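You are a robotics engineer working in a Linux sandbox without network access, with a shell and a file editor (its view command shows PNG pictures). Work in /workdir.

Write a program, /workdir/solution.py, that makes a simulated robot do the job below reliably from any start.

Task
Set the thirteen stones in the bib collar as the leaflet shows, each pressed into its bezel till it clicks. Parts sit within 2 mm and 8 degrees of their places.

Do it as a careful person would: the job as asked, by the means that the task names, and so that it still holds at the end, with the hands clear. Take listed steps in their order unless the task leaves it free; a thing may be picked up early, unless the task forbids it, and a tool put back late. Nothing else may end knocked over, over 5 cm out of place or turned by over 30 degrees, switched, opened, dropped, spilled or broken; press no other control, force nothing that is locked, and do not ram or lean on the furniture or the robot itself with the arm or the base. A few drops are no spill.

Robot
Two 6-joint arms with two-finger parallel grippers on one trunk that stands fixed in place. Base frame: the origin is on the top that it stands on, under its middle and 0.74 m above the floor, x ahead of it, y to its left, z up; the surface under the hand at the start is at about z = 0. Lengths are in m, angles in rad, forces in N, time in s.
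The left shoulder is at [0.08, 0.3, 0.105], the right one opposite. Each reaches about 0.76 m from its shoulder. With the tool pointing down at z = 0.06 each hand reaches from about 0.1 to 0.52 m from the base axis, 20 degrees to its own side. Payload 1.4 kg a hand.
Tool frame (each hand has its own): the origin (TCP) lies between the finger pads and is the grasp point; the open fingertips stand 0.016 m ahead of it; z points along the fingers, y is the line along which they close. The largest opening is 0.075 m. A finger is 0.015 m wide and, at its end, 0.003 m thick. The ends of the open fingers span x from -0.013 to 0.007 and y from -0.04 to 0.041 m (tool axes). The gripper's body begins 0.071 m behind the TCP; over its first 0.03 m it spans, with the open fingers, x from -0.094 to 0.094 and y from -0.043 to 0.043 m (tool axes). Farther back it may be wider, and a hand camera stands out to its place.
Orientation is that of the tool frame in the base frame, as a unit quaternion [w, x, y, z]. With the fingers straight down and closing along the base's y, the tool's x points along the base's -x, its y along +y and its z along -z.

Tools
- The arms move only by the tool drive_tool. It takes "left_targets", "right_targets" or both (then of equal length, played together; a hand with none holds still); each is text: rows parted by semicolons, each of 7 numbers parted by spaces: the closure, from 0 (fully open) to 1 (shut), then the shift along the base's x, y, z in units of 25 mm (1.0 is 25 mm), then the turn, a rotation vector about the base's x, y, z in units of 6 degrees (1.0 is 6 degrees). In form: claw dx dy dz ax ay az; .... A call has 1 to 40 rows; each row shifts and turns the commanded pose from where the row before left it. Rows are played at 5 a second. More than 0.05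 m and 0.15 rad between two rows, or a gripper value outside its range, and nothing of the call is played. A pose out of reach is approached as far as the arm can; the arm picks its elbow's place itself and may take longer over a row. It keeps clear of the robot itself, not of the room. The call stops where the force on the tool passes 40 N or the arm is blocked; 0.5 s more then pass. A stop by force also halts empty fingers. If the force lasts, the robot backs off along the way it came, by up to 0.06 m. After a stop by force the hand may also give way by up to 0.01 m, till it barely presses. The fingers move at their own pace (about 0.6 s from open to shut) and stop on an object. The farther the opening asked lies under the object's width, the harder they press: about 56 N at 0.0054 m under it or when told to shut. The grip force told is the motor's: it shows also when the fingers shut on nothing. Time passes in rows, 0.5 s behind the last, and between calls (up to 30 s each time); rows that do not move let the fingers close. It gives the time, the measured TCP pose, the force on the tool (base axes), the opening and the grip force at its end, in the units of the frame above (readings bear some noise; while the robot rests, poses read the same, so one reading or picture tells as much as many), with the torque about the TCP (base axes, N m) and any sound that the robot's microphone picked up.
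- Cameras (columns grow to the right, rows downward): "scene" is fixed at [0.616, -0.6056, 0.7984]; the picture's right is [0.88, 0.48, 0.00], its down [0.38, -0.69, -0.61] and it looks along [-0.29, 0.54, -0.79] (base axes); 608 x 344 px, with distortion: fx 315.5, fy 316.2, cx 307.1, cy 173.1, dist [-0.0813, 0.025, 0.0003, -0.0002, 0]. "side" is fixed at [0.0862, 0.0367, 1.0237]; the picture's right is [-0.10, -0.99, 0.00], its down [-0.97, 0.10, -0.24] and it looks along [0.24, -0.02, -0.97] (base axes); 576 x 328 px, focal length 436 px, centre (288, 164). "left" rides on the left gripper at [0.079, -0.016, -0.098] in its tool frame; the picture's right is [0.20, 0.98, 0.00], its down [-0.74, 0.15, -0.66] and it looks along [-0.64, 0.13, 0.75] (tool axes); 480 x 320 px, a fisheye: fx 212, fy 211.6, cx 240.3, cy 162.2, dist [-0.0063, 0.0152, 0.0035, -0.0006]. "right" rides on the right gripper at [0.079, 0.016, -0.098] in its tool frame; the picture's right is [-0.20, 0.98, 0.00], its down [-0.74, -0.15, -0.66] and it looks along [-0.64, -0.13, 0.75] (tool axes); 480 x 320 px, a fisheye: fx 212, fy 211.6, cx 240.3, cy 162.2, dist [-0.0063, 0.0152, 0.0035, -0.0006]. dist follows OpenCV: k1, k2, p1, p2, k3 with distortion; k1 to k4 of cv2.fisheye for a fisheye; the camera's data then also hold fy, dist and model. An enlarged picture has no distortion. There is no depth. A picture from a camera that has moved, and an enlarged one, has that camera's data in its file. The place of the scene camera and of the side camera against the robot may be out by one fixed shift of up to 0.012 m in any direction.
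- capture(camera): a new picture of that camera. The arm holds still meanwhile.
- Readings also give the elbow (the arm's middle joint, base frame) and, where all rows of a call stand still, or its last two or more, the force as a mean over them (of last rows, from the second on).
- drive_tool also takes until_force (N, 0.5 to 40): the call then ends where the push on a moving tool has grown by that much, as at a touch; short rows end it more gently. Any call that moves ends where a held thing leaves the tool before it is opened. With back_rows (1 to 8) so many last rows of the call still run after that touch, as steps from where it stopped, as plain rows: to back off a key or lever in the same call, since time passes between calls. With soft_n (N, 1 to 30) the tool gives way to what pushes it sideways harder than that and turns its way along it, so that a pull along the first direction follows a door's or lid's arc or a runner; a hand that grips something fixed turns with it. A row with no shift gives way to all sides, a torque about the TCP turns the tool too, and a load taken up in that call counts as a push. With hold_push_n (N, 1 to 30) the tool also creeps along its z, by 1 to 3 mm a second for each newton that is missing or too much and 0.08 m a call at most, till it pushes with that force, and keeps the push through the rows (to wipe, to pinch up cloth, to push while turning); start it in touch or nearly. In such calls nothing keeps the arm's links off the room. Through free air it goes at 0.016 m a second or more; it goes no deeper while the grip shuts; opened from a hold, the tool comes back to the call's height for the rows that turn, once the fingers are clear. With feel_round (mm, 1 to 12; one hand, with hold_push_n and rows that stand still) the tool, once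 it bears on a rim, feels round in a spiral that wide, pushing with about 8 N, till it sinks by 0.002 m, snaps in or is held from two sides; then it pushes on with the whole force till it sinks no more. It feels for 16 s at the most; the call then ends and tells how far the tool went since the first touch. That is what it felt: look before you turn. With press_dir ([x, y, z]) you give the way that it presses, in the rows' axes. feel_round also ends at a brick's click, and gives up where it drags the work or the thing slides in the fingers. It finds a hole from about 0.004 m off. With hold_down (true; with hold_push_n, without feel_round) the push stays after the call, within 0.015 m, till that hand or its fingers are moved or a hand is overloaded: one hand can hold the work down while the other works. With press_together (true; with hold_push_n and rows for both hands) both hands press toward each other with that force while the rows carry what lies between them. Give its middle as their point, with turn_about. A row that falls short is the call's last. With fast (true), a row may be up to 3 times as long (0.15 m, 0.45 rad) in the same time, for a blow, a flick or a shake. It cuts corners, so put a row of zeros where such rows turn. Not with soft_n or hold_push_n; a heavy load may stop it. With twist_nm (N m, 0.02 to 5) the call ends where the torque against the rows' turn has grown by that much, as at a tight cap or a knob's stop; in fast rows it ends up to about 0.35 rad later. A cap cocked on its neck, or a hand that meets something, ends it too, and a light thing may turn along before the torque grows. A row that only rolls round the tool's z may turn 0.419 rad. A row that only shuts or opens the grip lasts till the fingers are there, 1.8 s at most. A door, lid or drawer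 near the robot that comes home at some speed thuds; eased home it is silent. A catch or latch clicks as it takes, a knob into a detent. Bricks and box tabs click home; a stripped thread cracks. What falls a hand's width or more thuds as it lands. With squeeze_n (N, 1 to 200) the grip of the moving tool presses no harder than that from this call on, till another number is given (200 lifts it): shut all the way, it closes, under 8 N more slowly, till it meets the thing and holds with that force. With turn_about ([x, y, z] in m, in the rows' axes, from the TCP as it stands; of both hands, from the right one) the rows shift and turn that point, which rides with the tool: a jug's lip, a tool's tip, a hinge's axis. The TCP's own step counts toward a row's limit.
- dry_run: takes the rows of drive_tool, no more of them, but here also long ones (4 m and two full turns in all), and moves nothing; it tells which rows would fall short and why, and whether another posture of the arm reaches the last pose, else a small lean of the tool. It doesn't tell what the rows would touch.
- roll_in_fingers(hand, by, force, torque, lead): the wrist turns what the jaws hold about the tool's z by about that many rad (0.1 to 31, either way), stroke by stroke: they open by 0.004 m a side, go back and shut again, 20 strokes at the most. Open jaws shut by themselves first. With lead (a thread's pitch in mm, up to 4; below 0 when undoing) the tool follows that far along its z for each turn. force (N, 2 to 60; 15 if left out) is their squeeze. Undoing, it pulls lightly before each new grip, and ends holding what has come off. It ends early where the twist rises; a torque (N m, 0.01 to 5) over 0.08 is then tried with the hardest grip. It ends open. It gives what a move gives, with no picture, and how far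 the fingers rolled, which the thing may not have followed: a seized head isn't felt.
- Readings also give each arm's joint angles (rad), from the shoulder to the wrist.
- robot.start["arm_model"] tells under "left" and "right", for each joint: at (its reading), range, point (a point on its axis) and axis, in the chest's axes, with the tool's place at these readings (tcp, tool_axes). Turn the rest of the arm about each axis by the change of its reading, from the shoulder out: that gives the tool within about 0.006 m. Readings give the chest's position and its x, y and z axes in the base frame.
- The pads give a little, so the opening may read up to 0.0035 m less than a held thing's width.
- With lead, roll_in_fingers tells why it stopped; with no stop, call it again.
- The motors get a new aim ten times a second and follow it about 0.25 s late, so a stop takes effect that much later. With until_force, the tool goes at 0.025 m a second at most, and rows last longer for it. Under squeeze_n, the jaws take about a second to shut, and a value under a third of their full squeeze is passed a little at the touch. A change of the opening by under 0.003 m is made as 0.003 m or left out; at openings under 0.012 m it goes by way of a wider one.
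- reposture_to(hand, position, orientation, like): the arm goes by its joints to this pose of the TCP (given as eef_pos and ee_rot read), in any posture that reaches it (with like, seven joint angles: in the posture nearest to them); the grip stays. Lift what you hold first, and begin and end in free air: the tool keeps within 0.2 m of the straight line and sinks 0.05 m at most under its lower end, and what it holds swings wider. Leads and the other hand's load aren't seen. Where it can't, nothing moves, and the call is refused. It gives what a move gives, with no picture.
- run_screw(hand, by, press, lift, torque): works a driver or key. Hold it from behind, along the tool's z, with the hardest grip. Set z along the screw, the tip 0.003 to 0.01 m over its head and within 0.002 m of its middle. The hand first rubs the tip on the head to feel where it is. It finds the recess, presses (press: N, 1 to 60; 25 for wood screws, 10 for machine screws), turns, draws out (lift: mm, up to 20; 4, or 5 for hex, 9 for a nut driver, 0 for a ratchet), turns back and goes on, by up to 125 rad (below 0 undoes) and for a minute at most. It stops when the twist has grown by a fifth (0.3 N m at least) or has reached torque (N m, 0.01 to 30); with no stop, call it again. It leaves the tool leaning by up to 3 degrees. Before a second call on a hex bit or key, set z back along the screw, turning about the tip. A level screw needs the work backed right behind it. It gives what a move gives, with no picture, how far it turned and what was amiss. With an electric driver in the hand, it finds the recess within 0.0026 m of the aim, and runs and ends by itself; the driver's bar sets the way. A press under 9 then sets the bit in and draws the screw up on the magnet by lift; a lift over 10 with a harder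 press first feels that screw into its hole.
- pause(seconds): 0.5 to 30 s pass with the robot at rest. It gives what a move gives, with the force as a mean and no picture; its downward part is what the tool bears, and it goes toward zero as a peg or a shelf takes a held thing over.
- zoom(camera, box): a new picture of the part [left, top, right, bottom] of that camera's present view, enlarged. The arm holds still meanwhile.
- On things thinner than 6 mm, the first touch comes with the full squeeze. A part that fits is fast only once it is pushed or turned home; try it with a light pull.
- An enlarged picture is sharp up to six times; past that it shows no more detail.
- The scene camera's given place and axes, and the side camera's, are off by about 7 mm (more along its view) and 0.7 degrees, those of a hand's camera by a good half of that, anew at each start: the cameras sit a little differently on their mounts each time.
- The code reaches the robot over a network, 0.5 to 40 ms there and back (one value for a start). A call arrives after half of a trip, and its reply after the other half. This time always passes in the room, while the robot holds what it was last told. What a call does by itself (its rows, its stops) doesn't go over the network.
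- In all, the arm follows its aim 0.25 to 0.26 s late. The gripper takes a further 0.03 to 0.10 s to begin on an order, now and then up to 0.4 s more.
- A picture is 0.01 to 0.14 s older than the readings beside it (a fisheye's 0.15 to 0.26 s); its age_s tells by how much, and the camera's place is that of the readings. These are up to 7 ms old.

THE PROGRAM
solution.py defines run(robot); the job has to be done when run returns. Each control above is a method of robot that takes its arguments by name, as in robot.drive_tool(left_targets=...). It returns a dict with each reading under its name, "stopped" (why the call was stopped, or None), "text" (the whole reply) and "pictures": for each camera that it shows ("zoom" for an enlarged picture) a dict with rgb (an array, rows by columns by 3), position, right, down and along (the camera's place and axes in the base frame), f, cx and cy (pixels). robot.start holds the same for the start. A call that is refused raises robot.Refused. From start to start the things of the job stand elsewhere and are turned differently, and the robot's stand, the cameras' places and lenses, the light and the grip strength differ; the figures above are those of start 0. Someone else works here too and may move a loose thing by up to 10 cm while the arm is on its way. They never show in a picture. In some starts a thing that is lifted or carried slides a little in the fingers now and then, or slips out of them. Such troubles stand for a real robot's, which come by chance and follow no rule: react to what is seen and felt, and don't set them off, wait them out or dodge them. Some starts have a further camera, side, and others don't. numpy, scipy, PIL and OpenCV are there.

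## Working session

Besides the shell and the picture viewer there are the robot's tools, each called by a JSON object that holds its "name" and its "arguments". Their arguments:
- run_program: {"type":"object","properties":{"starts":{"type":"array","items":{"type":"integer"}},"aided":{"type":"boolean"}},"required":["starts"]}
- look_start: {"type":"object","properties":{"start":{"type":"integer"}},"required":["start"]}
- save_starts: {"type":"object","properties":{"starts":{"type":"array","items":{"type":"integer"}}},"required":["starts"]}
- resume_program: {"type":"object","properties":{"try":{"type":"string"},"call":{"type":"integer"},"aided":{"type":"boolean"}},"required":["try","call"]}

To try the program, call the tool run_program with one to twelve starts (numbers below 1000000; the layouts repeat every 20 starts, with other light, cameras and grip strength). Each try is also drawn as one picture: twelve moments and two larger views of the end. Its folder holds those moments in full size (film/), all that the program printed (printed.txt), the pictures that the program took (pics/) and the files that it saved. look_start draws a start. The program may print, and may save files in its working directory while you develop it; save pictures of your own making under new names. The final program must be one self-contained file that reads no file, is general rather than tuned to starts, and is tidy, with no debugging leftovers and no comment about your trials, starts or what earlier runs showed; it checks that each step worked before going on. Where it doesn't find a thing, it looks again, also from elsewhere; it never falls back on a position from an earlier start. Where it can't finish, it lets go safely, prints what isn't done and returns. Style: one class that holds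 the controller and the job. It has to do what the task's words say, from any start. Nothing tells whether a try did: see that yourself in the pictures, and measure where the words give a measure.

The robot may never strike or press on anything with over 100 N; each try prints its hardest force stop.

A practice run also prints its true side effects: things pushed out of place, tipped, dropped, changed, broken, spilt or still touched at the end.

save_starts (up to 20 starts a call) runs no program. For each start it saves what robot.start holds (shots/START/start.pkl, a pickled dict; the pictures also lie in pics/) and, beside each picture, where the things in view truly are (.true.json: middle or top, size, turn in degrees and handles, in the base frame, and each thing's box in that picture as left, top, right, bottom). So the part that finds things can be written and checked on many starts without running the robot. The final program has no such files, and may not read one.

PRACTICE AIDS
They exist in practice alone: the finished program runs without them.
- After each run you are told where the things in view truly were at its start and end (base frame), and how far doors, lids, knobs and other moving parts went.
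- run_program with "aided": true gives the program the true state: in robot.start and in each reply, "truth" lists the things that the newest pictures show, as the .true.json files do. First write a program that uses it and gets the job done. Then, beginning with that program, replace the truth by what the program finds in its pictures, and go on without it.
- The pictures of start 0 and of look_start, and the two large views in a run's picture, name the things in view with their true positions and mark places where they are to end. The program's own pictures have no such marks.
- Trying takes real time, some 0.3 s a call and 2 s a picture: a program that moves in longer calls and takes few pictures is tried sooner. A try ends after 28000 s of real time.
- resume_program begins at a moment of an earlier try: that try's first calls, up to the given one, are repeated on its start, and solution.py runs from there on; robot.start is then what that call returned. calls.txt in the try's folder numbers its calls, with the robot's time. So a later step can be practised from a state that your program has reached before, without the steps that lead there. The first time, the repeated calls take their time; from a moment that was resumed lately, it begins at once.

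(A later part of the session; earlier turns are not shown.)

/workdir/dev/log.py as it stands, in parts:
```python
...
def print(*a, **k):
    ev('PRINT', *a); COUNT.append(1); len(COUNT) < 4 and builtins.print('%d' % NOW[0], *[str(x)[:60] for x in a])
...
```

```bash
cd /workdir && sed -n 960,1400p solution.py
```

```text
    def __init__(self, robot):
        self.robot = robot
        self.arms = [new_arm(robot.start, side) for side in ("left", "right")]
        self.collar = self.board = self.tiles = None
        self.loose = []
        self.filled = set()
        self.clicks = self.regrips = 0
        self.collar_lost = self.collar_doubted = False
        self.note(robot.start)

    def call(self, control, **arguments):
        """Use a control of the robot, and keep count of the stones that it hears snap in and pop out."""
        reply = getattr(self.robot, control)(**arguments)
        heard = str(reply.get("heard"))
        self.clicks += heard.count("snap") - heard.count("pop")
        return reply

    def note(self, reply):
        for arm in self.arms:
            arm.reading = nudged(read_pose(reply, arm.side), -arm.bias)
            arm.joints = joints_read(arm, arm.reading, np.array(reply[arm.side + "_joint angles"])[arm.used])
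            arm.width = reply[arm.side + "_width"]

    def tool(self, arm):
        return tool_pose(arm, arm.joints)

    # ------------------------------------------------------------ what is in the way

    def floor(self, points, margin=0.0):
        """The height of table, board, collar, leaflet or wall under the points, each taken as wider by a margin."""
        if self.board is None:
            return np.full(points.shape[:-1], 0.03)
        x, y = np.moveaxis((points - pos_of(self.board)) @ self.board[:3, :2], -1, 0)
        board = MAT_Z * ((np.abs(x) < BOARD[0] + margin) & (np.abs(y) < BOARD[1] + margin))
        leaflet = np.clip((x + margin - LEAFLET_FOOT) * LEAFLET_SLOPE, 0, LEAFLET_TOP)
        behind = leaflet * (np.abs(y) < LEAFLET_REACH) + ((x + margin > BACK_WALL) | (y - margin < SIDE_WALL))
        x, y = np.moveaxis((points - pos_of(self.collar)) @ self.collar[:3, :2], -1, 0)
        bib = (x < margin - 0.008) & (np.abs(y) < 0.093 + margin) & (0.665 * np.abs(y) - 0.747 * x < 0.135 + margin)
        ring = np.hypot(x, y) - NECK_RADIUS
        collar = BEZEL_Z * ((bib | (ring < 4 * MM + margin)) & (ring > -4 * MM - margin))
        return np.maximum(np.maximum(board, collar), behind)

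    def ground(self, points, margin, ignored=None):
        """The same with the stones, and with the bezels told from the cloth round them."""
        heights = self.floor(points, margin)
        if self.board is None:
            return heights
        discs = [(pos_of(s.pose), RADII[s.shape] + 4 * MM, s.pose[2, 3] + rest_height(s.shape, s.pose))
                 for s in self.loose if s is not ignored and s.score > SURE]
        discs += [(self.seat_of(b), RADII[b.shape] + BEZEL_WALL, BEZEL_Z) for b in BEZELS]
        discs += [(self.seat_of(b), RADII[b.shape], SEATED_Z + STONE_HEIGHT / 2)
                  for b in BEZELS if b.key in self.filled]
        heights = np.where(heights == BEZEL_Z, BIB_Z + MM, heights)
        for (x, y, _), radius, top in discs:
            near = (points[..., 0] - x)**2 + (points[..., 1] - y)**2 < (radius + margin)**2
            heights = np.maximum(heights, near * top)
        return heights

    def seated(self, b):
        return self.collar @ pose(pos=np.r_[b.at, SEATED_Z])

    def seat_of(self, b):
        return pos_of(self.seated(b))

    def clearance(self, tools, points, margin, ignored=None):
        """How far these points of the hand stay above everything at the tool poses."""
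        points = placed(tools, points)
        return (points[..., 2] - self.ground(points, margin, ignored)).min(-1)

    def headroom(self, tools, margin=8 * MM):
        return self.clearance(tools, np.vstack([hand_corners(FULL_OPENING), WRIST]), margin)

    def hidden(self, arm, tools, stone):
        """Where something stands between the hand's camera and the lower part of a stone."""
        low = pos_of(stone.pose) - 2 * MM * UP
        rays = unit(pos_of(tools @ arm.mount) - low)
        points = low + rays[:, None] * np.arange(0.01, 0.1, 0.004)[:, None]
        return (points[..., 2] < self.ground(points, 0, stone)).any(-1)

    # ------------------------------------------------------------ moving

    def rows(self, arm, path, openings):
        """Rows of drive_tool along a path of joint angles, and the command after each."""
        rows, commands = [], [arm.command]
        for goal, opening in zip(nudged(chain(arm, path)[0], arm.lag[12:]), np.broadcast_to(openings, len(path))):
            step = gap(commands[-1], goal)
            count = int(max(norm(step[:3]) / 0.048, norm(step[3:]) / 0.145)) + 1
            step /= count
            for _ in range(count):
                commands.append(nudged(commands[-1], step[:3], step[3:]))
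                numbers = np.r_[1 - opening / FULL_OPENING, step[:3] / 0.025, step[3:] / (6 * DEG)]
                rows.append(" ".join("%.5f" % n for n in numbers))
        return rows, commands[1:]

    def drive(self, arm, path, openings=None):
        """Command a path of joint angles."""
        openings = arm.opening if openings is None else openings
        rows, commands = self.rows(arm, path, openings)
        start, arm.opening, arm.aim = arm.joints, np.ravel(openings)[-1], path[-1]
        for first in range(0, len(rows), 40):
            reply = self.call("drive_tool", **{arm.side + "_targets": ";".join(rows[first:first + 40])})
            self.note(reply)
            short = re.search(r"as far as the arm can: row (\d+)", reply["text"])
            if reply["stopped"] or short:
                arm.command = arm.reading if reply["stopped"] else commands[first + int(short[1]) - 1]
                done = norm(path - arm.joints, axis=1).argmin()
                arm.in_step, arm.way_back, arm.snags = False, [*path[:done][::-1], start][:5], arm.snags + 1
                raise Setback(reply["stopped"] or "the %s arm fell short" % arm.side)
        arm.command = commands[-1]
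        if arm.held and arm.width < EMPTY_WIDTH:
            raise Setback("the %s stone slipped out" % arm.held.stone.colour)

    def take_up_command(self, arm, goal=None):
        """Let the robot find its own way to a told pose in free air, which makes its command a known one again."""
        goal = nudged(arm.reading, 0.01 * UP) if goal is None else goal
        x, y, z, w = Rotation.from_matrix(rot_of(goal)).as_quat()
        reply = self.call("reposture_to", hand=arm.side, position=pos_of(goal).tolist(), orientation=[w, x, y, z])
        self.note(reply)
        arm.command, arm.in_step = arm.reading if reply["stopped"] else goal, not reply["stopped"]
        if reply["stopped"]:
            raise Setback(reply["stopped"])

    def line(self, arm, joints, goal, pace=12 * MM):
        """Joint angles along an eased straight line to a tool pose."""
        start = tool_pose(arm, joints)
        step = gap(start, goal)
        shares = eased(int(max(norm(step[:3]) / pace, norm(step[3:]) / 0.1)) + 2)[:, None]
        tools = nudged(start, shares * step[:3], shares * step[3:])
        return joints_for(arm, tools, np.tile(joints, (len(tools), 1)))[0]

    def arch(self, arm, start, goal):
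        """Joint angles up and out from one posture, across above whatever is not a wall, and down to another."""
        ends = tops = np.array([start, goal])
        tools = tool_pose(arm, ends)
        enough = min(0.025, self.headroom(tools).min() - 3 * MM)
        outward = pos_of(tools)[:, :2] - column(arm)
        height, radius = tools[:, 2, 3].min(), norm(outward, axis=1).min()
        for _ in range(8):
            between = np.linspace(*tops, 24)
            across = tool_pose(arm, between)
            short = norm(pos_of(across[0] - across[-1])) < 0.02
            tight = radius < 0.22 and norm(start - goal) > 0.3 and crowding(arm, between).max() > 0.2
            room = self.headroom(across)
            if np.all(room[room > -LEAFLET_TOP] > (enough if short else 0.025)) and not tight:
                break
            height, radius = height + 0.025, radius + 0.035 * tight
            spreads = unit(outward) * (radius - norm(outward, axis=1, keepdims=True)).clip(0)
            tops = joints_for(arm, nudged(tools, np.c_[spreads, (height - tools[:, 2, 3]).clip(0)]), ends)[0]
        corners = [start, *tops, goal]
        legs = []
        for a, b in zip(corners, corners[1:]):
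            steps = gap(*np.split(tool_pose(arm, np.linspace(a, b, 9)[np.r_[0:8, 1:9]]), 2))
            count = max(norm(steps[:, :3], axis=1).sum() / 0.033, norm(steps[:, 3:], axis=1).sum() / 0.1)
            if count > 0.02:
                legs.append(a + np.outer(eased(int(count) + 2), b - a))
        return np.vstack(legs + [goal])

    def is_clear(self, arm, path):
        """Whether a path keeps off everything in the room, or at least as far off as its ends do."""
        room = self.headroom(tool_pose(arm, path))
        return room.min() > min(room[0], room[-1], 10 * MM) - 8 * MM

    def havens(self, arm):
        """Drawn-in postures that are known to keep well off everything in the room, the most outward first."""
        places = (-12, 0.21), (0, 0.19), (12, 0.19), (24, 0.19), (45, 0.2)
        postures = np.array([upright_posture(arm, bearing * DEG, radius, 0.16) for bearing, radius in places])
        clear = postures[self.headroom(tool_pose(arm, postures), 0.03) > 0.02]
        return clear if self.board is not None and len(clear) else postures[1:]

    def route(self, arm, start, goal):
        """The direct way between two postures or, if only that is clear, a way round by a haven."""
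        direct = self.arch(arm, start, goal)
        if self.is_clear(arm, direct):
            return direct
        detours = (np.vstack([self.arch(arm, start, haven), self.arch(arm, haven, goal)]) for haven in self.havens(arm))
        return next((path for path in detours if self.is_clear(arm, path)), direct)

    def follow(self, arm, path, opening=None, free=True):
        """Drive a path, leading each joint by its lag so that it comes to rest where the path ends."""
        ways = [np.zeros(6)]
        for step in np.diff(np.vstack([arm.joints, path, path[-1]]), axis=0):
            ways.append(np.clip(ways[-1] + step / (0.12 * DEG), -1, 1))
        self.drive(arm, np.vstack([path, path[-1]]) + joint_lag(arm, ways[1:]), opening)
        if free and arm.in_step:
            learn_lag(arm, ways[-1])

    def rise(self, arm, height=HOVER):
        self.follow(arm, self.line(arm, arm.joints, nudged(self.tool(arm), height * UP)))

    def lower(self, arm, goal, opening=None, free=True):
        """Come down on a pose from straight above it in one go, since a joint that has stopped starts with a jump."""
        now = self.tool(arm)
        top = max(now[2, 3], goal[2, 3] + RUN_UP)
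        path = arm.joints[None]
        for corner in (now, goal):
            above = nudged(corner, (top - corner[2, 3]) * UP)
            if norm(gap(tool_pose(arm, path[-1]), above)) > 0.1 * MM:
                path = np.vstack([path, self.line(arm, path[-1], above)])
        self.follow(arm, np.vstack([path[1:], self.line(arm, path[-1], goal, 7 * MM)]), opening, free)

    def settle(self, arm, goal, tolerance):
        """Come down on a pose again and again, till the miss along the tool's axes is within the tolerance."""
        aim = goal
        for attempt in range(6):
            self.lower(arm, aim)
            miss = pos_of(goal - self.tool(arm))
            if np.all(np.abs(miss @ rot_of(goal)) < tolerance * (1 + 0.08 * attempt)):
                return
            aim = nudged(aim, 0.4 * miss.clip(-3 * MM, 3 * MM))
        arm.in_step = False
        raise Setback("the %s hand does not come to rest where it should" % arm.side)

    def touch_down(self, arm, expected):
        """Lower the hand till it bears lightly on something; gives how far above the expected pose that is."""
        for depth in (6 * MM, 10 * MM, 14 * MM):
            self.lower(arm, nudged(expected, -depth * UP), free=False)
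            height = self.tool(arm)[2, 3] - expected[2, 3]
            if height + depth > 3.8 * MM:
                return height + 0.1 * (height + depth)
        raise Setback("the %s hand found nothing under it" % arm.side)

    def press(self, arm, goal, opening):
        """Come down on a pose and press there, harder and harder, till a stone snaps."""
        clicks = self.clicks
        self.lower(arm, goal, opening, free=False)
        rest, per_newton = arm.aim, -chain(arm, arm.aim)[1][2] / STIFFNESS
        for forces in ((4, 8, 12, 15, 17, 17), (20, 23, 23), (26, 29, 29)):
            ramp = np.clip(rest + np.outer(forces, per_newton), arm.limits[:, 0] + DEG, arm.limits[:, 1] - DEG)
            self.drive(arm, ramp)
            if self.clicks > clicks:
                break
        self.rise(arm, RUN_UP)

    def let_go(self, arm, opening):
        """Open the fingers where they are, and rise clear."""
        arm.held = None
        self.drive(arm, np.tile(arm.aim if arm.in_step else arm.joints, (3, 1)), min(opening, FULL_OPENING))
        self.rise(arm)

    def travel(self, arm, goal, opening=None):
        self.make_room(arm)
        self.follow(arm, self.route(arm, arm.joints, goal), opening)
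        if not arm.in_step:
            self.take_up_command(arm)
            self.follow(arm, self.route(arm, arm.joints, goal))
        arm.snags = 0

    def park(self, arm):
        rest = self.havens(arm)[0]
        if norm(arm.joints - rest) > 0.15:
            self.follow(arm, self.route(arm, arm.joints, rest))

    def make_room(self, arm):
        for other in self.arms:
            if other is not arm:
                self.park(other)

    def set_fingers(self, arm, opening):
        row = "%.5f 0 0 0 0 0 0" % (1 - opening / FULL_OPENING)
        self.note(self.call("drive_tool", **{arm.side + "_targets": row}))
        arm.opening = opening

    def passable(self, arm, postures, opening, margin=10 * MM):
        """Whether the arm gets to these postures clear of the room and, by its dry run, a margin clear of itself.

        The dry run takes the fingers as they stand, so they are brought to about their opening first."""
        there, back = self.route(arm, arm.joints, postures[0]), self.route(arm, postures[0], self.havens(arm)[0])
        if not (self.is_clear(arm, there) and self.is_clear(arm, back)):
            return False
        self.make_room(arm)
        if abs(opening - arm.opening) > 15 * MM:
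            self.set_fingers(arm, opening)
        path = np.vstack([there, np.linspace(postures[0], postures[-1], 3)])
        path = path[np.unique(np.linspace(0, len(path) - 1, 28).astype(int))]
        way, stays = (nudged(chain(arm, joints + arm.lag[:6])[0], arm.lag[12:]) for joints in (path, postures))
        around = nudged(stays[:, None], margin * lifted(circle(np.arange(6) * 60 * DEG), [0, -1.2] * 3))
        commands = np.concatenate([arm.command[None], way, *around])
        steps = gap(commands[:-1], commands[1:]) / np.repeat([0.025, 6 * DEG], 3)
        rows = ";".join(" ".join("%.4f" % n for n in (1 - opening / FULL_OPENING, *step)) for step in steps)
        text = self.call("dry_run", **{arm.side + "_targets": rows})["text"]
        return "would meet" not in text and all(int(row) > len(way) for row in re.findall(r"row (\d+): ", text))

    def cheapest(self, arm, sequences, costs, opening):
        """The number of the cheapest sequence of postures that is passable, or None."""
        costs = np.array(costs, float)
        for _ in range(min(12, np.isfinite(costs).sum())):
            best = costs.argmin()
            if self.passable(arm, sequences[best], opening):
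                return best
            costs += 10 * np.exp(-(norm(sequences[:, -1] - sequences[best, -1], axis=1) / 0.6)**2)
        return None

    def go_to_best(self, arm, postures, costs, opening):
        best = self.cheapest(arm, postures[:, None], costs + crowding(arm, postures), opening)
        if best is not None:
            self.travel(arm, postures[best], opening)
        return best is not None

    # ------------------------------------------------------------ looking

    def picture(self, arm, target, radius):
        """An enlarged picture of a ball round the target, without the hand, posed by the calibration."""
        camera = self.tool(arm) @ camera_mount(arm)
        middle = project(posed(arm.lens, camera), target)
        half = np.clip(arm.lens.focal[0] * np.arctan(radius / norm(target - pos_of(camera))), 40, 150)
        middle = np.clip(middle, half, arm.lens.rgb.shape[1::-1] - half)
        box = np.r_[middle - half, middle + half].astype(int).tolist()
        view = as_view(self.call("zoom", camera=arm.side, box=box)["pictures"]["zoom"])
        learn_bias(arm, view.pose)
        arm.joints = joints_read(arm, arm.reading, arm.joints)
        return posed(view, self.tool(arm) @ camera_mount(arm))

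    def look(self, arm, target, radius):
        view = self.picture(arm, target, radius)
        return without(view, [placed(self.tool(arm), solid) for solid in finger_cover(arm.width)])

    def vantages(self, arm, target, spots, tilts, room):
        """Postures and tool poses that have the target at one of these spots in the tool frame."""
        x, y, _ = target - arm.points[0]
        yaw, tilt = combinations(np.arctan2(y, x) + DEG * np.arange(-180, 180, 15), DEG * np.array(tilts))
        rots = tool_rot(yaw, tilt)
        tools = np.vstack([pose(rots, target - rots @ spot) for spot in np.array(spots)])
        joints, reached = joints_for(arm, tools)
        usable = reached & (self.headroom(tools) > room) & (crowding(arm, joints) < 0.45)
        return joints[usable], tools[usable]

    # ------------------------------------------------------------ calibrating

    def find_fingertips(self, arm):
        """Learn where the camera sits from its own open fingertips, against changing backgrounds."""
        views = []
        for attempt in range(10):
            bearing, radius = 0.15 * (3 * attempt % 7), 0.17 + 0.03 * (attempt % 3)
            self.travel(arm, upright_posture(arm, bearing, radius, 0.16), FULL_OPENING)
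            tips = placed(self.tool(arm), TIP_Z * UP[None])[0]
            views.append(posed(self.picture(arm, tips, 0.058), arm.told_mount))
            mount = fit_fingertips(views, arm.width) if len(views) >= 3 else None
            if mount is not None:
                arm.mount = mount
                return
        raise Setback("the %s camera does not see its fingertips" % arm.side)

    def find_collar(self):
        """Look for the collar with the fixed cameras, then with the hands from several places."""
        self.stand_clear()
        views = (as_view(self.call("capture", camera=name)["pictures"][name])
                 for name in ("scene", "side") if name in self.robot.start["pictures"])
        best = (0.0, None)
        for view in itertools.chain(views, self.overviews()):
            best = max(best, search_collar(view), key=lambda found: found[0])
            if best[0] > 0.6:
                break
        if best[0] < 0.4:
            raise Setback("the collar is nowhere to be seen")
        self.collar = best[1]

    def overviews(self):
        for bearing, arm in itertools.product((45 * DEG, 15 * DEG, 70 * DEG), self.arms):
            self.travel(arm, upright_posture(arm, bearing, 0.22, 0.22), FULL_OPENING)
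            view = as_view(self.call("capture", camera=arm.side)["pictures"][arm.side])
            yield posed(view, self.tool(arm) @ camera_mount(arm))

    def camera_over_collar(self, view, slack, rough):
        """The camera's pose in the collar's frame, or None if the bezels don't show well."""
        view = posed(view, inv(self.collar) @ view.pose)
        begun = rough_collar_fit(view, slack) if rough else view
        camera, share = fine_collar_fit(begun, view.pose, slack, self.filled)
        return camera if share > 0.55 else None

    def calibrate_arm(self, arm):
        """Sight the collar from postures as unlike each other as can be."""
        middle = placed(self.collar, BIB_MIDDLE[None])[0]
        spots = (0.04, 0, 0.085), (0.03, 0, 0.13), (0.0, 0, 0.1)
        postures = self.vantages(arm, middle, spots, range(-20, 31, 10), 0.045)[0]
        tried = [joints for joints, _ in arm.sightings]
        while len(arm.sightings) < 7 and len(tried) < 14 and len(postures):
            if arm.sightings:
                costs = -norm((postures[:, None] - tried) * [2, 2, 2, 1, 1, 0.7], axis=2).min(1)
            else:
                costs = np.abs(postures[:, 5]) + 3 * tool_pose(arm, postures)[:, 2, 2]
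                costs += sum(2.0 * (norm(postures - old, axis=1) < 0.5) for old in tried)
            if not self.go_to_best(arm, postures, costs, 0.0):
                break
            tried.append(arm.joints)
            camera = self.camera_over_collar(self.look(arm, middle, 0.085), np.repeat([0.03, 0.07], 3), True)
            if camera is not None:
                arm.sightings.append((arm.joints, self.collar @ camera))
                misses = calibrate(arm)
                if misses.max() > 4 and len(misses) > 3:
                    del arm.sightings[misses.argmax()]
                    calibrate(arm)
        if len(arm.sightings) < 3:
            raise Setback("the %s arm could not be calibrated on the collar" % arm.side)

    def prepare(self):
        for arm in self.arms:
            if not arm.sightings:
                self.find_fingertips(arm)
        self.find_collar()
        self.board = self.collar @ BOARD_UNDER_COLLAR
        for arm in self.arms:
            self.calibrate_arm(arm)

    # ------------------------------------------------------------ finding the stones

    def add_stone(self, colour, place, score):
        """Enter a sighting, as a new stone or as one that is known already."""
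        known = [s for s in self.loose if s.colour == colour and norm((pos_of(s.pose) - place)[:2]) < 0.02]
        stone = known[0] if known else Record(shape=SHAPES[colour], colour=colour, score=0.0, doubt=0.0)
        if score > stone.score:
            stone.pose, stone.score = pose(pos=place), score
        if not known:
            self.loose.append(stone)
        return stone

    def forget(self, stone):
        self.loose = [s for s in self.loose if s is not stone]

    def on_robot(self, place):
        """Whether a place lies on the robot's own mast or on the base plate of an arm."""
        offsets = np.array([place[:2] - column(arm) for arm in self.arms])
        return norm(place[:2]) < 0.075 or np.any((offsets[:, 0] < 0.045) & (np.abs(offsets[:, 1]) < 0.125))

    def bezels_under(self, place, ray):
        return [b for b in BEZELS if norm(np.cross(unit(ray), self.seat_of(b) - place)) < 0.011]

    def is_set(self, colour, place, ray):
        return any(b.colour == colour and b.key in self.filled for b in self.bezels_under(place, ray))

    def scan(self, arm, middle, radius):
        """Take stock of the loose stones round a place."""
        view, known = self.look(arm, middle, radius + 0.02), len(self.loose)
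        for colour, place, score in spot_stones(view, middle, radius):
            floor, ray = self.floor(place), place - pos_of(view.pose)
            place = place + ray * (floor + STONE_HEIGHT / 2 - place[2]) / ray[2]
            in_hand = arm.held and colour == arm.held.stone.colour
            if in_hand or floor > BEZEL_Z or self.is_set(colour, place, ray) or self.on_robot(place):
                continue
            on_collar = self.floor(place, 0.012) == BEZEL_Z
            if colour in ("white", "yellow") and on_collar:  # bright gold looks alike
                if score > 0.75:
```

```bash
cd /workdir && sed -n 1400,1875p solution.py
```

```text
                if score > 0.75:
                    self.add_stone(colour, place, min(score, SURE) * (0.7 if self.bezels_under(place, ray) else 1))
            elif colour not in ("white", "yellow") and not on_collar:  # nothing else has such a colour, even faintly
                self.add_stone(colour, place, max(score, SURE + 0.05))
            elif score > 0.95:
                self.add_stone(colour, place, score)
        if self.filled and any(s.score > SURE for s in self.loose[known:]):
            self.collar_doubted = True

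    def tiles_round(self, near):
        """Places to look at: round a place, over the board, beside it, and all again with a shift."""
        x, y = combinations([-0.37, -0.22, -0.07, 0.08, 0.2], np.arange(-3, 4) * 0.16)
        outer = (np.abs(x + 0.07) > 0.2) | (np.abs(y) > 0.4)
        for shift in itertools.cycle([0.0, 0.06, -0.05]):
            places = np.vstack([near, placed(self.board, lifted(np.c_[x, y], MAT_Z))]) + shift * LEVEL
            order = np.argsort(norm(places - near, axis=1) + np.r_[0, outer])
            yield from places[order][self.floor(places[order]) <= BEZEL_Z]

    def search(self, count, colours):
        """Look at the next few places, for as long as a stone of these colours is missing."""
        for _ in range(count):
            if self.all_found(colours):
                return
            place = next(self.tiles)
            for arm in sorted(self.arms, key=lambda arm: strain(arm, place)):
                postures, tools = self.vantages(arm, place, [(0, 0, 0.19), (-0.06, 0, 0.17)], range(-20, 41, 10), 0.03)
                slants = tilt_of(pose(turn_about("x", np.pi)) @ tools @ arm.mount)
                costs = np.abs(slants - 0.5) + 0.3 * np.abs(postures[:, 5]) - 5 * tools[:, 2, 3].clip(0, 0.17)
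                if self.go_to_best(arm, postures, costs, FULL_OPENING):
                    self.scan(arm, place, 0.1)
                    break

    def sure_stones(self, colour):
        return [s for s in self.loose if s.colour == colour and s.score - s.doubt > SURE]

    def all_found(self, colours):
        """Whether a stone is known for each empty bezel of these colours."""
        wanted = [b.colour for b in BEZELS if b.key not in self.filled]
        return all(len(self.sure_stones(colour)) >= wanted.count(colour) for colour in colours)

    def survey(self):
        """Look over the board from one end till all the stones are found."""
        self.loose, self.tiles = [], self.tiles_round(placed(self.board, np.array([[-0.07, 0.32, MAT_Z]]))[0])
        next(self.tiles)
        self.search(15, COLOURS)

    def view_stone(self, arm, stone, slant, rays):
        """Go to see a stone at about a slant from the vertical, and not along the earlier rays."""
        place = pos_of(stone.pose)
        spots = (0, 0, 0.05), (-0.045, 0, 0.06), (0, 0, 0.13), (0, 0.09, 0.1), (0, -0.09, 0.1)
        postures, tools = self.vantages(arm, place, spots, range(-21, 50, 7), 0.01)
        ways, distances = unit(pos_of(tools @ arm.mount) - place), norm(pos_of(tools) - place, axis=1)
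        costs = (np.abs(np.arccos(ways[:, 2]) - slant) + self.hidden(arm, tools, stone) + 0.1 * np.abs(postures[:, 5])
                 + 3 * distances + 0.5 * (distances > 0.1) + 0.1 * bool(rays) * norm(postures - arm.joints, axis=1))
        for ray in rays:
            costs += 2 * (0.6 - np.arccos(np.clip(ways @ ray, -1, 1))).clip(0)
        return self.go_to_best(arm, postures, costs, FULL_OPENING)

    def close_look(self, arm, stone):
        return close_up(self.look(arm, pos_of(stone.pose), 0.028), pos_of(stone.pose), stone.colour)

    def measure(self, arm, stone):
        """Fit a stone's shape to views from several sides; tells whether it fits."""
        place, closes = pos_of(stone.pose), [self.close_look(arm, stone)]
        floors = {float(self.floor(place, margin)) for margin in (-9 * MM, 9 * MM)}
        may_lean = self.floor(place, 0.02) != self.floor(place, -0.02) or BEZEL_Z in floors
        if BEZEL_Z in floors:
            floors = floors - {BEZEL_Z} | {BIB_Z + MM, SEATED_Z}
        for slant in (60 * DEG, 45 * DEG):
            if self.view_stone(arm, stone, slant, [-close.pose[:3, 2] for close in closes]):
                closes.append(self.close_look(arm, stone))
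            fits = [(*fit_stone(closes, stone.shape, place, floor, may_lean), floor) for floor in floors]
            worth, found, floor = max(fits, key=lambda fit: fit[0])
            if worth > 0.68 and tilt_of(found) < 3 * DEG:
                break
        if worth < 0.6 or any(norm(pos_of(found) - self.seat_of(b)) < 7 * MM for b in BEZELS if b.key in self.filled):
            return False
        above = rest_height(stone.shape, found)
        stone.floor = floor if floor <= MAT_Z else max(found[2, 3] - above, BIB_Z)
        stone.pose = pose(rot_of(found), np.r_[found[:2, 3], stone.floor + above])
        return True

    def inspect(self, stone, b):
        """Go and see how a stone lies; gives the arm that saw it."""
        place, seat = pos_of(stone.pose), self.seat_of(b)
        arms = sorted(self.arms, key=lambda arm: strain(arm, place) + 0.5 * strain(arm, seat))
        arm = next((arm for arm in arms if self.view_stone(arm, stone, 25 * DEG, [])), None)
        stone.doubt += 0.4
        if arm is None:
            raise Setback("no hand can get a view of the %s stone" % stone.colour)
        was_sure, stone.score = stone.score > SURE, 0.0
        self.scan(arm, place, 0.06)
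        if not stone.score:
            self.forget(stone)
            if was_sure:
                self.tiles = self.tiles_round(place)
            raise Setback("the %s stone is not where it was" % stone.colour)
        if not self.measure(arm, stone):
            raise Setback("what looked like a %s stone has not its shape" % stone.colour)
        stone.score, stone.doubt = 2.0, min(stone.doubt - 0.3, 0.7)
        self.loose = [s for s in self.loose if s is stone or norm(pos_of(s.pose - stone.pose)[:2]) > 0.013]
        return arm

    # ------------------------------------------------------------ planning

    def reach(self, arm, tools):
        """Postures above and at the tool poses, and how awkward they are; infinite if out of reach."""
        joints, reached = joints_for(arm, np.stack([nudged(tools, HOVER * UP), tools], 1))
        spare = np.minimum(joints - arm.limits[:, 0], arm.limits[:, 1] - joints).min((1, 2))
        costs = 0.06 * joints[:, 1, 5]**2 + 0.5 * (1 - spare / (14 * DEG)).clip(0)
        costs += np.interp(joints[:, 1, 2], [LEAST_ELBOW, 55 * DEG], [1.2, 0])
        for posture in arm.shunned:
            costs += 2.5 * np.exp(-(norm(joints[:, 1] - posture, axis=1) / 0.3)**2)
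        return joints, np.where(reached.all(1), costs + crowding(arm, joints[:, 1]), np.inf)

    def grasps(self, stone, seating):
        """Ways to take a stone: high on its wall to set it, or deep to move and turn it."""
        tilts, asides = combinations(SEATING_TILTS if seating else TILTS, [-2.5 * MM, 0, 2.5 * MM])
        found = []
        for pinch in pinches(stone.shape, stone.pose):
            rots = tool_rot(pinch.yaw, tilts)
            spots = lifted(np.c_[0.5 * MM + asides, 0 * asides], TIP_Z - 3 * MM)
            tools = pose(rots, pinch.middle - (rots @ spots[..., None])[..., 0])
            hand = hand_underside(pinch.width, PLAY + MM)
            room, most = (self.clearance(tools, hand, margin, stone) for margin in (2.5 * MM, -4 * MM))
            level = (most - room < 0.5 * MM) & (stone.floor <= MAT_Z)
            rises = (np.where(level, 1.2 * MM, 1.7 * MM) - room).clip(0)
            if seating:
                rises = stone.floor + SEATING_GRIP - placed(tools, hand)[..., 2].min(-1)
            tools = nudged(tools, np.outer(rises, UP))
            bites = bite(tools, pinch) / MM
            costs = (pinch.flaw + 0.6 * (3.2 - bites).clip(0) + 30 * np.abs(asides) + 0.3 * ~level
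                     + np.abs(tilts) * (4.0 if seating else 0.5) + (tilts > 35 * DEG) * np.where(level, 0.5, 2))
            usable = (bites > 2.2) & level & (room + rises > MM) & (pinch.flaw < 0.4) if seating else bites > 1.3
            found += [Record(tool=tools[i], width=pinch.width, room=room[i] + rises[i], level=level[i],
                             seating=seating, cost=costs[i]) for i in np.nonzero(usable)[0]]
        tools = np.array([grasp.tool for grasp in found]).reshape(-1, 4, 4)
        for arm in self.arms if found else []:
            postures, costs = self.reach(arm, tools)
            costs += 0.7 * self.hidden(arm, tools, stone)
            for i in np.nonzero(np.isfinite(costs))[0]:
                yield Record(**{**vars(found[i]), "cost": found[i].cost + costs[i]}, arm=arm, stone=stone,
                             postures=postures[i], hold=inv(tools[i]) @ stone.pose)

    def seatings(self, grasp, b):
        """Postures, costs and spins for bringing a held stone into its bezel."""
        spins = pose(turn_about("z", np.arange(SYMMETRY[b.shape]) * 2 * np.pi / SYMMETRY[b.shape]))
        tools = self.seated(b) @ spins @ inv(grasp.hold)
        postures, costs = self.reach(grasp.arm, tools)
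        room = self.clearance(tools, hand_underside(grasp.width, 3 * MM), 1 * MM, grasp.stone)
        return postures, np.where(room > -1.5 * MM, costs, np.inf), spins

    def free_spots(self, stone):
        """Places on the bare mat, clear of other stones, the nearest to the collar first."""
        spots = placed(self.board, lifted(np.transpose(combinations(np.arange(-0.115, 0.12, 0.045),
                                                                    np.arange(-0.28, 0.29, 0.035))), MAT_Z))
        spots = spots[(self.ground(spots, 0.026, stone) == MAT_Z) & (self.floor(spots, -0.028) == MAT_Z)]
        return spots[np.argsort(norm(spots - self.collar[:3] @ [-0.15, 0, 0, 1], axis=1))[:24]]

    def releases(self, grasp, b):
        """Postures, costs and tool poses for setting a held stone down nearer to being set."""
        arm, shape, seat = grasp.arm, grasp.stone.shape, self.seated(b)
        spots, (tilts, left) = self.free_spots(grasp.stone), release_tilts(grasp.hold)
        spot, yaw, choice = combinations(np.arange(len(spots)), np.arange(12) * 30 * DEG, np.arange(len(tilts)))
        spots, rots = spots[spot], tool_rot(yaw, tilts[choice]) @ rot_of(grasp.hold)
        heights = rest_height(shape, rots)
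        tools = pose(rots, spots + np.outer(heights, UP)) @ inv(grasp.hold)
        period = 2 * np.pi / SYMMETRY[shape]
        askew = np.abs((yaw_of(rots) - yaw_of(seat) + period / 2) % period - period / 2)
        onward = np.min([strain(other, spots) + strain(other, pos_of(seat)) for other in self.arms], axis=0)
        lying = tilt_of(rots) > 50 * DEG
        postures, costs = self.reach(arm, tools)
        costs += 1.3 + left[choice] + 500 * (heights - 6 * MM)
        costs += np.where(lying, 3 * strain(arm, spots), onward + askew / 2)
        best = np.argsort(costs)[:60]
        postures, costs, tools = postures[best], costs[best], tools[best]
        drops = -self.clearance(tools, hand_underside(grasp.width, PLAY), 4 * MM, grasp.stone).clip(None, 0)
        return postures, np.where(drops < 4.5 * MM, costs + 300 * drops, np.inf), nudged(tools, np.outer(drops, UP))

    def ranked_grasps(self, stone, b, arm):
        """Grasps, roughly in the order of the work that remains with them; the given arm goes first among equals."""
        options = list(self.grasps(stone, False))
        if stone.colour == b.colour and tilt_of(stone.pose) < 3 * DEG:
            options += self.grasps(stone, True)
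        for grasp in options:
            grasp.cost += 0.25 * (grasp.arm is not arm) + self.regrips * (not grasp.seating)
            grasp.least = grasp.cost + (0 if grasp.seating else 1.3 + release_tilts(grasp.hold)[1][0])
        weighed, content = [], 0.1
        for number, grasp in enumerate(sorted(options, key=lambda grasp: grasp.least)):
            while weighed and weighed[0][0] < grasp.least + content:
                yield heapq.heappop(weighed)[2]
            onward = (self.seatings if grasp.seating else self.releases)(grasp, b)[1].min(initial=np.inf)
            if onward < np.inf:
                heapq.heappush(weighed, (grasp.cost + onward, number, grasp))
                content += 0.02 * (not grasp.seating)
        yield from (grasp for _, _, grasp in sorted(weighed))

    def best_grasp(self, stone, b, arm):
        """The best grasp that keeps the robot well clear of itself, or failing that the clearest."""
        margins, found, tried = [2 * MM, 4 * MM, 6 * MM, 8 * MM], None, []
        for grasp in itertools.islice(self.ranked_grasps(stone, b, arm), 700):
            if any(norm(grasp.postures[1] - posture) < 0.03 for posture in tried):
                continue
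            tried.append(grasp.postures[1])
            if self.passable(grasp.arm, grasp.postures, grasp.width + 2 * PLAY):
                return grasp
            while margins and self.passable(grasp.arm, grasp.postures, grasp.width + 2 * PLAY, margins[0]):
                found, margins = grasp, margins[1:]
        if found is None:
            for neighbour in self.loose:
                if SURE < neighbour.score < 1.5 and norm(pos_of(neighbour.pose - stone.pose)) < 0.08:
                    neighbour.score = SURE
            stone.doubt += 0.4
            raise Setback("no hand can take the %s stone" % stone.colour)
        return found

    # ------------------------------------------------------------ handling a stone

    def track(self, arm, stone, height_slack, reach):
        """Bring a lying stone's pose up to date from where the hand is now."""
        lean = 0.002 if abs(stone.pose[2, 2]) > 0.999 else 0.03
        slack = np.diag([4 * MM, 4 * MM, height_slack, lean, lean, 0.06])
        found, support = track_stone(self.close_look(arm, stone), stone.shape, stone.pose, slack, reach)
        if support < 0.45:
            raise Setback("the %s stone is not where it was" % stone.colour)
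        stone.pose = found

    def shun_nothing(self):
        for arm in self.arms:
            arm.shunned = []

    def pick(self, grasp):
        arm, stone, opening = grasp.arm, grasp.stone, grasp.width + 2 * PLAY
        height = stone.pose[2, 3]
        self.travel(arm, grasp.postures[0], opening)
        self.track(arm, stone, 1.5 * MM, 12 * MM)
        arm.shunned.append(grasp.postures[1])
        if grasp.level:
            stone.pose[2, 3] = height
            raised = self.touch_down(arm, nudged(stone.pose @ inv(grasp.hold), -grasp.room * UP))
            if raised > 6 * MM:
                raise Setback("the %s fingers came down on something" % arm.side)
            stone.pose[2, 3] += raised
        else:
            self.lower(arm, nudged(stone.pose @ inv(grasp.hold), 5 * MM * UP))
        self.track(arm, stone, 0.15 * MM if grasp.level else 1.5 * MM, 6 * MM)
        if not grasp.level:
            stone.pose[2, 3] = max(stone.pose[2, 3], height)
        self.settle(arm, stone.pose @ inv(grasp.hold), MM * np.array([1.5, 2.2, 1.1]))
        offset = pos_of(inv(self.tool(arm)) @ stone.pose - grasp.hold)
        self.drive(arm, np.tile(arm.aim, (5, 1)), np.linspace(opening, 0, 6)[1:])
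        if not -4.5 * MM < arm.width - grasp.width < 2 * MM:
            raise Setback("the %s fingers did not get the %s stone" % (arm.side, stone.colour))
        self.shun_nothing()
        self.regrips += not grasp.seating and tilt_of(stone.pose) < 3 * DEG
        grasp.hold, arm.held = nudged(grasp.hold, offset * [1, 0, 1]), grasp
        self.forget(stone)
        self.rise(arm)

    def choose_stone(self, b):
        """A stone that lies in the bezel's way, or else the likeliest one of its colour."""
        self.search(5, [b.colour])
        if self.collar_doubted:
            self.review_collar()
        in_way = [s for s in self.loose if s.score - s.doubt > SURE and self.floor(pos_of(s.pose), 4 * MM) == BEZEL_Z
                  and (s.colour == b.colour or norm(pos_of(s.pose) - self.seat_of(b)) < 0.04)]
        likely = [s for s in self.loose if s.colour == b.colour and s.score - s.doubt > 0.3]
        stones = in_way or self.sure_stones(b.colour) or likely
        if not stones:
            raise Setback("no %s stone is in sight" % b.colour)
        return max(stones, key=lambda s: min(s.score, 1.55) - s.doubt + 0.05 * pos_of(inv(self.collar) @ s.pose)[1])

    def fetch(self, b):
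        """Take the stone to be moved next for a bezel; gives the arm that holds it."""
        stone = self.choose_stone(b)
        grasp = self.best_grasp(stone, b, self.inspect(stone, b))
        self.pick(grasp)
        return grasp.arm

    def check_hold(self, arm):
        """See how the stone sits in the fingers now."""
        grasp, tool = arm.held, self.tool(arm)
        stone = grasp.stone
        stone.pose = tool @ grasp.hold
        spin = 0.1 if stone.shape in ("oval", "drop") else 0.005
        slack = np.kron(np.eye(2), rot_of(tool)) @ np.diag([2 * MM, 0.15 * MM, 0.5 * MM, 0.005, 0.01, spin])
        found, support = track_stone(self.close_look(arm, stone), stone.shape, stone.pose, slack, 3 * MM)
        if support > 0.4:
            grasp.hold = inv(self.tool(arm)) @ found

    def sight_collar(self, arm):
        """Where the collar lies as this arm has it now; None if too little of it shows."""
        target = 0.5 * (placed(self.collar, BIB_MIDDLE[None])[0] + pos_of(self.tool(arm)) * LEVEL + BEZEL_Z * UP)
        view = self.look(arm, target, 0.075)
        if arm.held:
            view = without(view, [placed(self.tool(arm) @ arm.held.hold, 1.15 * BODIES[arm.held.stone.shape])])
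        for rough, slack in ((False, (4 * MM, 0.02)), (True, (0.03, 0.07))):
            camera = self.camera_over_collar(view, np.repeat(slack, 3), rough)
            if camera is not None:
                seen = view.pose @ inv(camera)
                flat = turn_about("z", yaw_of(seen))
                self.collar = pose(flat, (placed(seen, BIB_MIDDLE[None])[0] - flat @ BIB_MIDDLE) * LEVEL)
                return seen
        return None

    def locate_collar(self, arm):
        """Sight the collar, from higher up if need be."""
        for _ in range(3):
            seen = self.sight_collar(arm)
            if seen is not None:
                return seen
            self.rise(arm)
        self.collar_lost = True
        raise Setback("the bezels do not show as expected")

    def review_collar(self):
        """See whether the collar has been moved, lest a stone that is set be taken for a loose one."""
        middle = placed(self.collar, BIB_MIDDLE[None])[0]
        for arm in sorted(self.arms, key=lambda arm: strain(arm, middle)):
            postures, tools = self.vantages(arm, middle, [(0.04, 0, 0.085)], range(-20, 31, 10), 0.045)
            if self.go_to_best(arm, postures, np.abs(postures[:, 5]) + 3 * tools[:, 2, 2], FULL_OPENING):
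                self.locate_collar(arm)
                break
        self.collar_doubted = False
        self.loose = [s for s in self.loose if not self.is_set(s.colour, pos_of(s.pose), UP)]

    def insert(self, arm, b, spin):
        """Lower the held stone lightly into its bezel by sight; gives where the collar lies."""
        in_collar, correction = pose(pos=np.r_[b.at, UNCLICKED_Z]) @ spin, np.zeros(3)
        self.check_hold(arm)
        seen = self.locate_collar(arm)
        goal = seen @ in_collar @ inv(arm.held.hold)
        if norm(pos_of(goal - self.tool(arm))[:2]) > 8 * MM:
            self.lower(arm, nudged(goal, HOVER * UP))
            seen = self.locate_collar(arm)
        for dodge in MM * np.array([0, 0, 1.5, -1.5, 0]):
            goal = seen @ in_collar @ inv(arm.held.hold)
            self.lower(arm, nudged(goal, correction + dodge * goal[:3, 0] * LEVEL - 3 * MM * UP), free=False)
            closer = self.sight_collar(arm)
            seen = seen if closer is None else closer
            miss = pos_of(seen @ in_collar @ inv(arm.held.hold) - self.tool(arm))
            if -miss[2] + 0.4 * norm(miss[:2]) < 2.2 * MM:
                break
            if -miss[2] > 6 * MM:
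                arm.held.seating = False
                self.add_stone(b.colour, self.seat_of(b), 2.0)
                raise Setback("something is in the way at the %s bezel" % b.colour)
            correction += 0.4 * (miss + dodge * goal[:3, 0]) * LEVEL
            self.check_hold(arm)
        return seen

    def press_home(self, arm, b, collar):
        """Press on the stone in a bezel with the fingertips, a little apart so that they straddle its top."""
        top = placed(collar, np.r_[b.at, UNCLICKED_Z + STONE_HEIGHT / 2][None])[0]
        rot = rot_of(self.tool(arm))
        self.press(arm, pose(rot, top - rot @ [0.5 * MM, 0, TIP_Z]), 4.5 * MM)

    def seat(self, arm, b, spin):
        collar = self.insert(arm, b, spin)
        self.add_stone(b.colour, self.seat_of(b), 2.0)
        self.let_go(arm, arm.held.width + 5 * MM)
        for attempt in range(2):
            if not self.clicked(b):
                self.press_home(arm, b, self.locate_collar(arm) if attempt else collar)

    def clicked(self, b):
        """Whether one stone more has snapped than are entered as set; if so it is this bezel's."""
        if self.clicks > len(self.filled):
            self.filled.add(b.key)
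            self.loose = [s for s in self.loose if norm((pos_of(s.pose) - self.seat_of(b))[:2]) > 0.012]
        return b.key in self.filled

    def put_down(self, arm, goal):
        grasp = arm.held
        self.scan(arm, pos_of(goal @ grasp.hold), 0.04)
        if self.ground(pos_of(goal @ grasp.hold), 0.012) > MAT_Z:
            raise Setback("another stone lies on the chosen spot")
        if self.touch_down(arm, goal) > 6 * MM:
            arm.shunned.append(arm.joints)
            raise Setback("something lies on the chosen spot")
        self.add_stone(grasp.stone.colour, pos_of(self.tool(arm) @ grasp.hold), 2.0)
        self.let_go(arm, grasp.width + 2 * PLAY)

    def deliver(self, arm, b):
        """Set the held stone if this grip allows it, or else put it down in a better way."""
        for seating in ((True, False) if arm.held.seating else (False,)):
            postures, costs, ends = (self.seatings if seating else self.releases)(arm.held, b)
            best = self.cheapest(arm, postures, costs, arm.opening)
            if best is not None:
                self.travel(arm, postures[best, 0])
                return self.seat(arm, b, ends[best]) if seating else self.put_down(arm, ends[best])
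        self.put_down(arm, nudged(self.tool(arm), -HOVER * UP))

    # ------------------------------------------------------------ the job

    def recover(self):
        """After a setback: account for a stone that fell, and get the hands up and under control."""
        for arm in self.arms:
            if arm.held and arm.width < EMPTY_WIDTH:
                under = pos_of(self.tool(arm) @ arm.held.hold) * LEVEL + (MAT_Z + STONE_HEIGHT / 2) * UP
                self.add_stone(arm.held.stone.colour, under, 1.6)
                arm.held = None
            way_back, arm.way_back = arm.way_back, []
            if way_back:
                self.drive(arm, np.array(way_back))
            if self.headroom(self.tool(arm)) < 10 * MM:
                if arm.held or arm.width < EMPTY_WIDTH:
                    self.rise(arm)
                else:
                    self.let_go(arm, arm.width + 6 * MM * (arm.opening == 0))
            if arm.snags > 2:
                arm.snags = 0
                self.take_up_command(arm, nudged(arm.reading, 0.06 * UP))
                self.take_up_command(arm, chain(arm, self.havens(arm)[0])[0])
            if not arm.in_step:
                self.take_up_command(arm)
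        if self.collar_lost:
            self.collar_lost, self.collar_doubted = False, True
            self.find_collar()

    def persist(self, step, tries):
        """Do a step, beginning it anew after each setback; tells whether it went through."""
        for _ in range(tries):
            try:
                self.recover()
                step()
                return True
            except (Setback, self.robot.Refused, ValueError, IndexError, cv2.error) as setback:
                print("trying again:", setback)
        return False

    def holder(self):
        return next((arm for arm in self.arms if arm.held), None)

    def fill(self, b):
        """Bring a stone to a bezel, in as many grips as it takes, taking stock anew if that drags on."""
        self.shun_nothing()
        self.regrips = 0
        for attempt in range(1, 33):
            self.persist(lambda: self.clicked(b) or self.deliver(self.holder() or self.fetch(b), b), 1)
            if self.clicked(b):
                return
            if attempt % 11 == 0:
                self.persist(lambda: self.lay_aside(b), 3)
                self.persist(self.survey, 2)
        self.persist(lambda: self.lay_aside(b), 3)

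    def lay_aside(self, b):
        arm = self.holder()
        if arm:
            arm.held.seating = False
            self.deliver(arm, b)

    def stand_clear(self):
        for arm in self.arms:
            self.park(arm)

    def run(self):
        if self.persist(self.prepare, 4):
            self.persist(self.survey, 3)
            for step in LEAFLET_STEPS:
                for b in step:
                    self.fill(b)
                if any(b.key not in self.filled for b in step):
                    break
        self.persist(self.stand_clear, 4)
        missing = ["%s %s" % (b.colour, b.shape) for b in BEZELS if b.key not in self.filled]
        print("not set: " + ", ".join(missing) if missing else "all thirteen stones clicked home")


def run(robot):
    StoneSetter(robot).run()
```

```bash
cd /workdir && python3 - <<'E'
import ast,re,collections
s=open('solution.py').read()
t=ast.parse(s)
words=collections.Counter(re.findall(r'[A-Za-z_]\w*',s))
defs=set()
for n in ast.walk(t):
    if isinstance(n,(ast.FunctionDef,ast.ClassDef)): defs.add(n.name)
    if isinstance(n,ast.Name) and isinstance(n.ctx,ast.Store): defs.add(n.id)
    if isinstance(n,ast.Attribute) and isinstance(n.ctx,ast.Store): defs.add(n.attr)
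    if isinstance(n,ast.keyword) and n.arg: defs.add(n.arg)
    if isinstance(n,(ast.Import,ast.ImportFrom)):
        for a in n.names: defs.add(a.asname or a.name)
print([d for d in defs if words[d]<2])
for f in ast.walk(t):
    if isinstance(f,ast.FunctionDef):
        st=set();ld=set()
        for n in ast.walk(f):
            if isinstance(n,ast.Name): (st if isinstance(n.ctx,ast.Store) else ld).add(n.id)
            if isinstance(n,ast.arg): st.add(n.arg)
        u=st-ld-{'_','self'}
        if u: print(f.name,u)
E
ls runs | tail -5
```

```text
['returnPoints', 'initial', 'max_nfev', '__init__', 'dtype', 'orientation', 'anchor', 'borderValue']
042_start92
042_start93
042_start94
042_start96
042_start99
```

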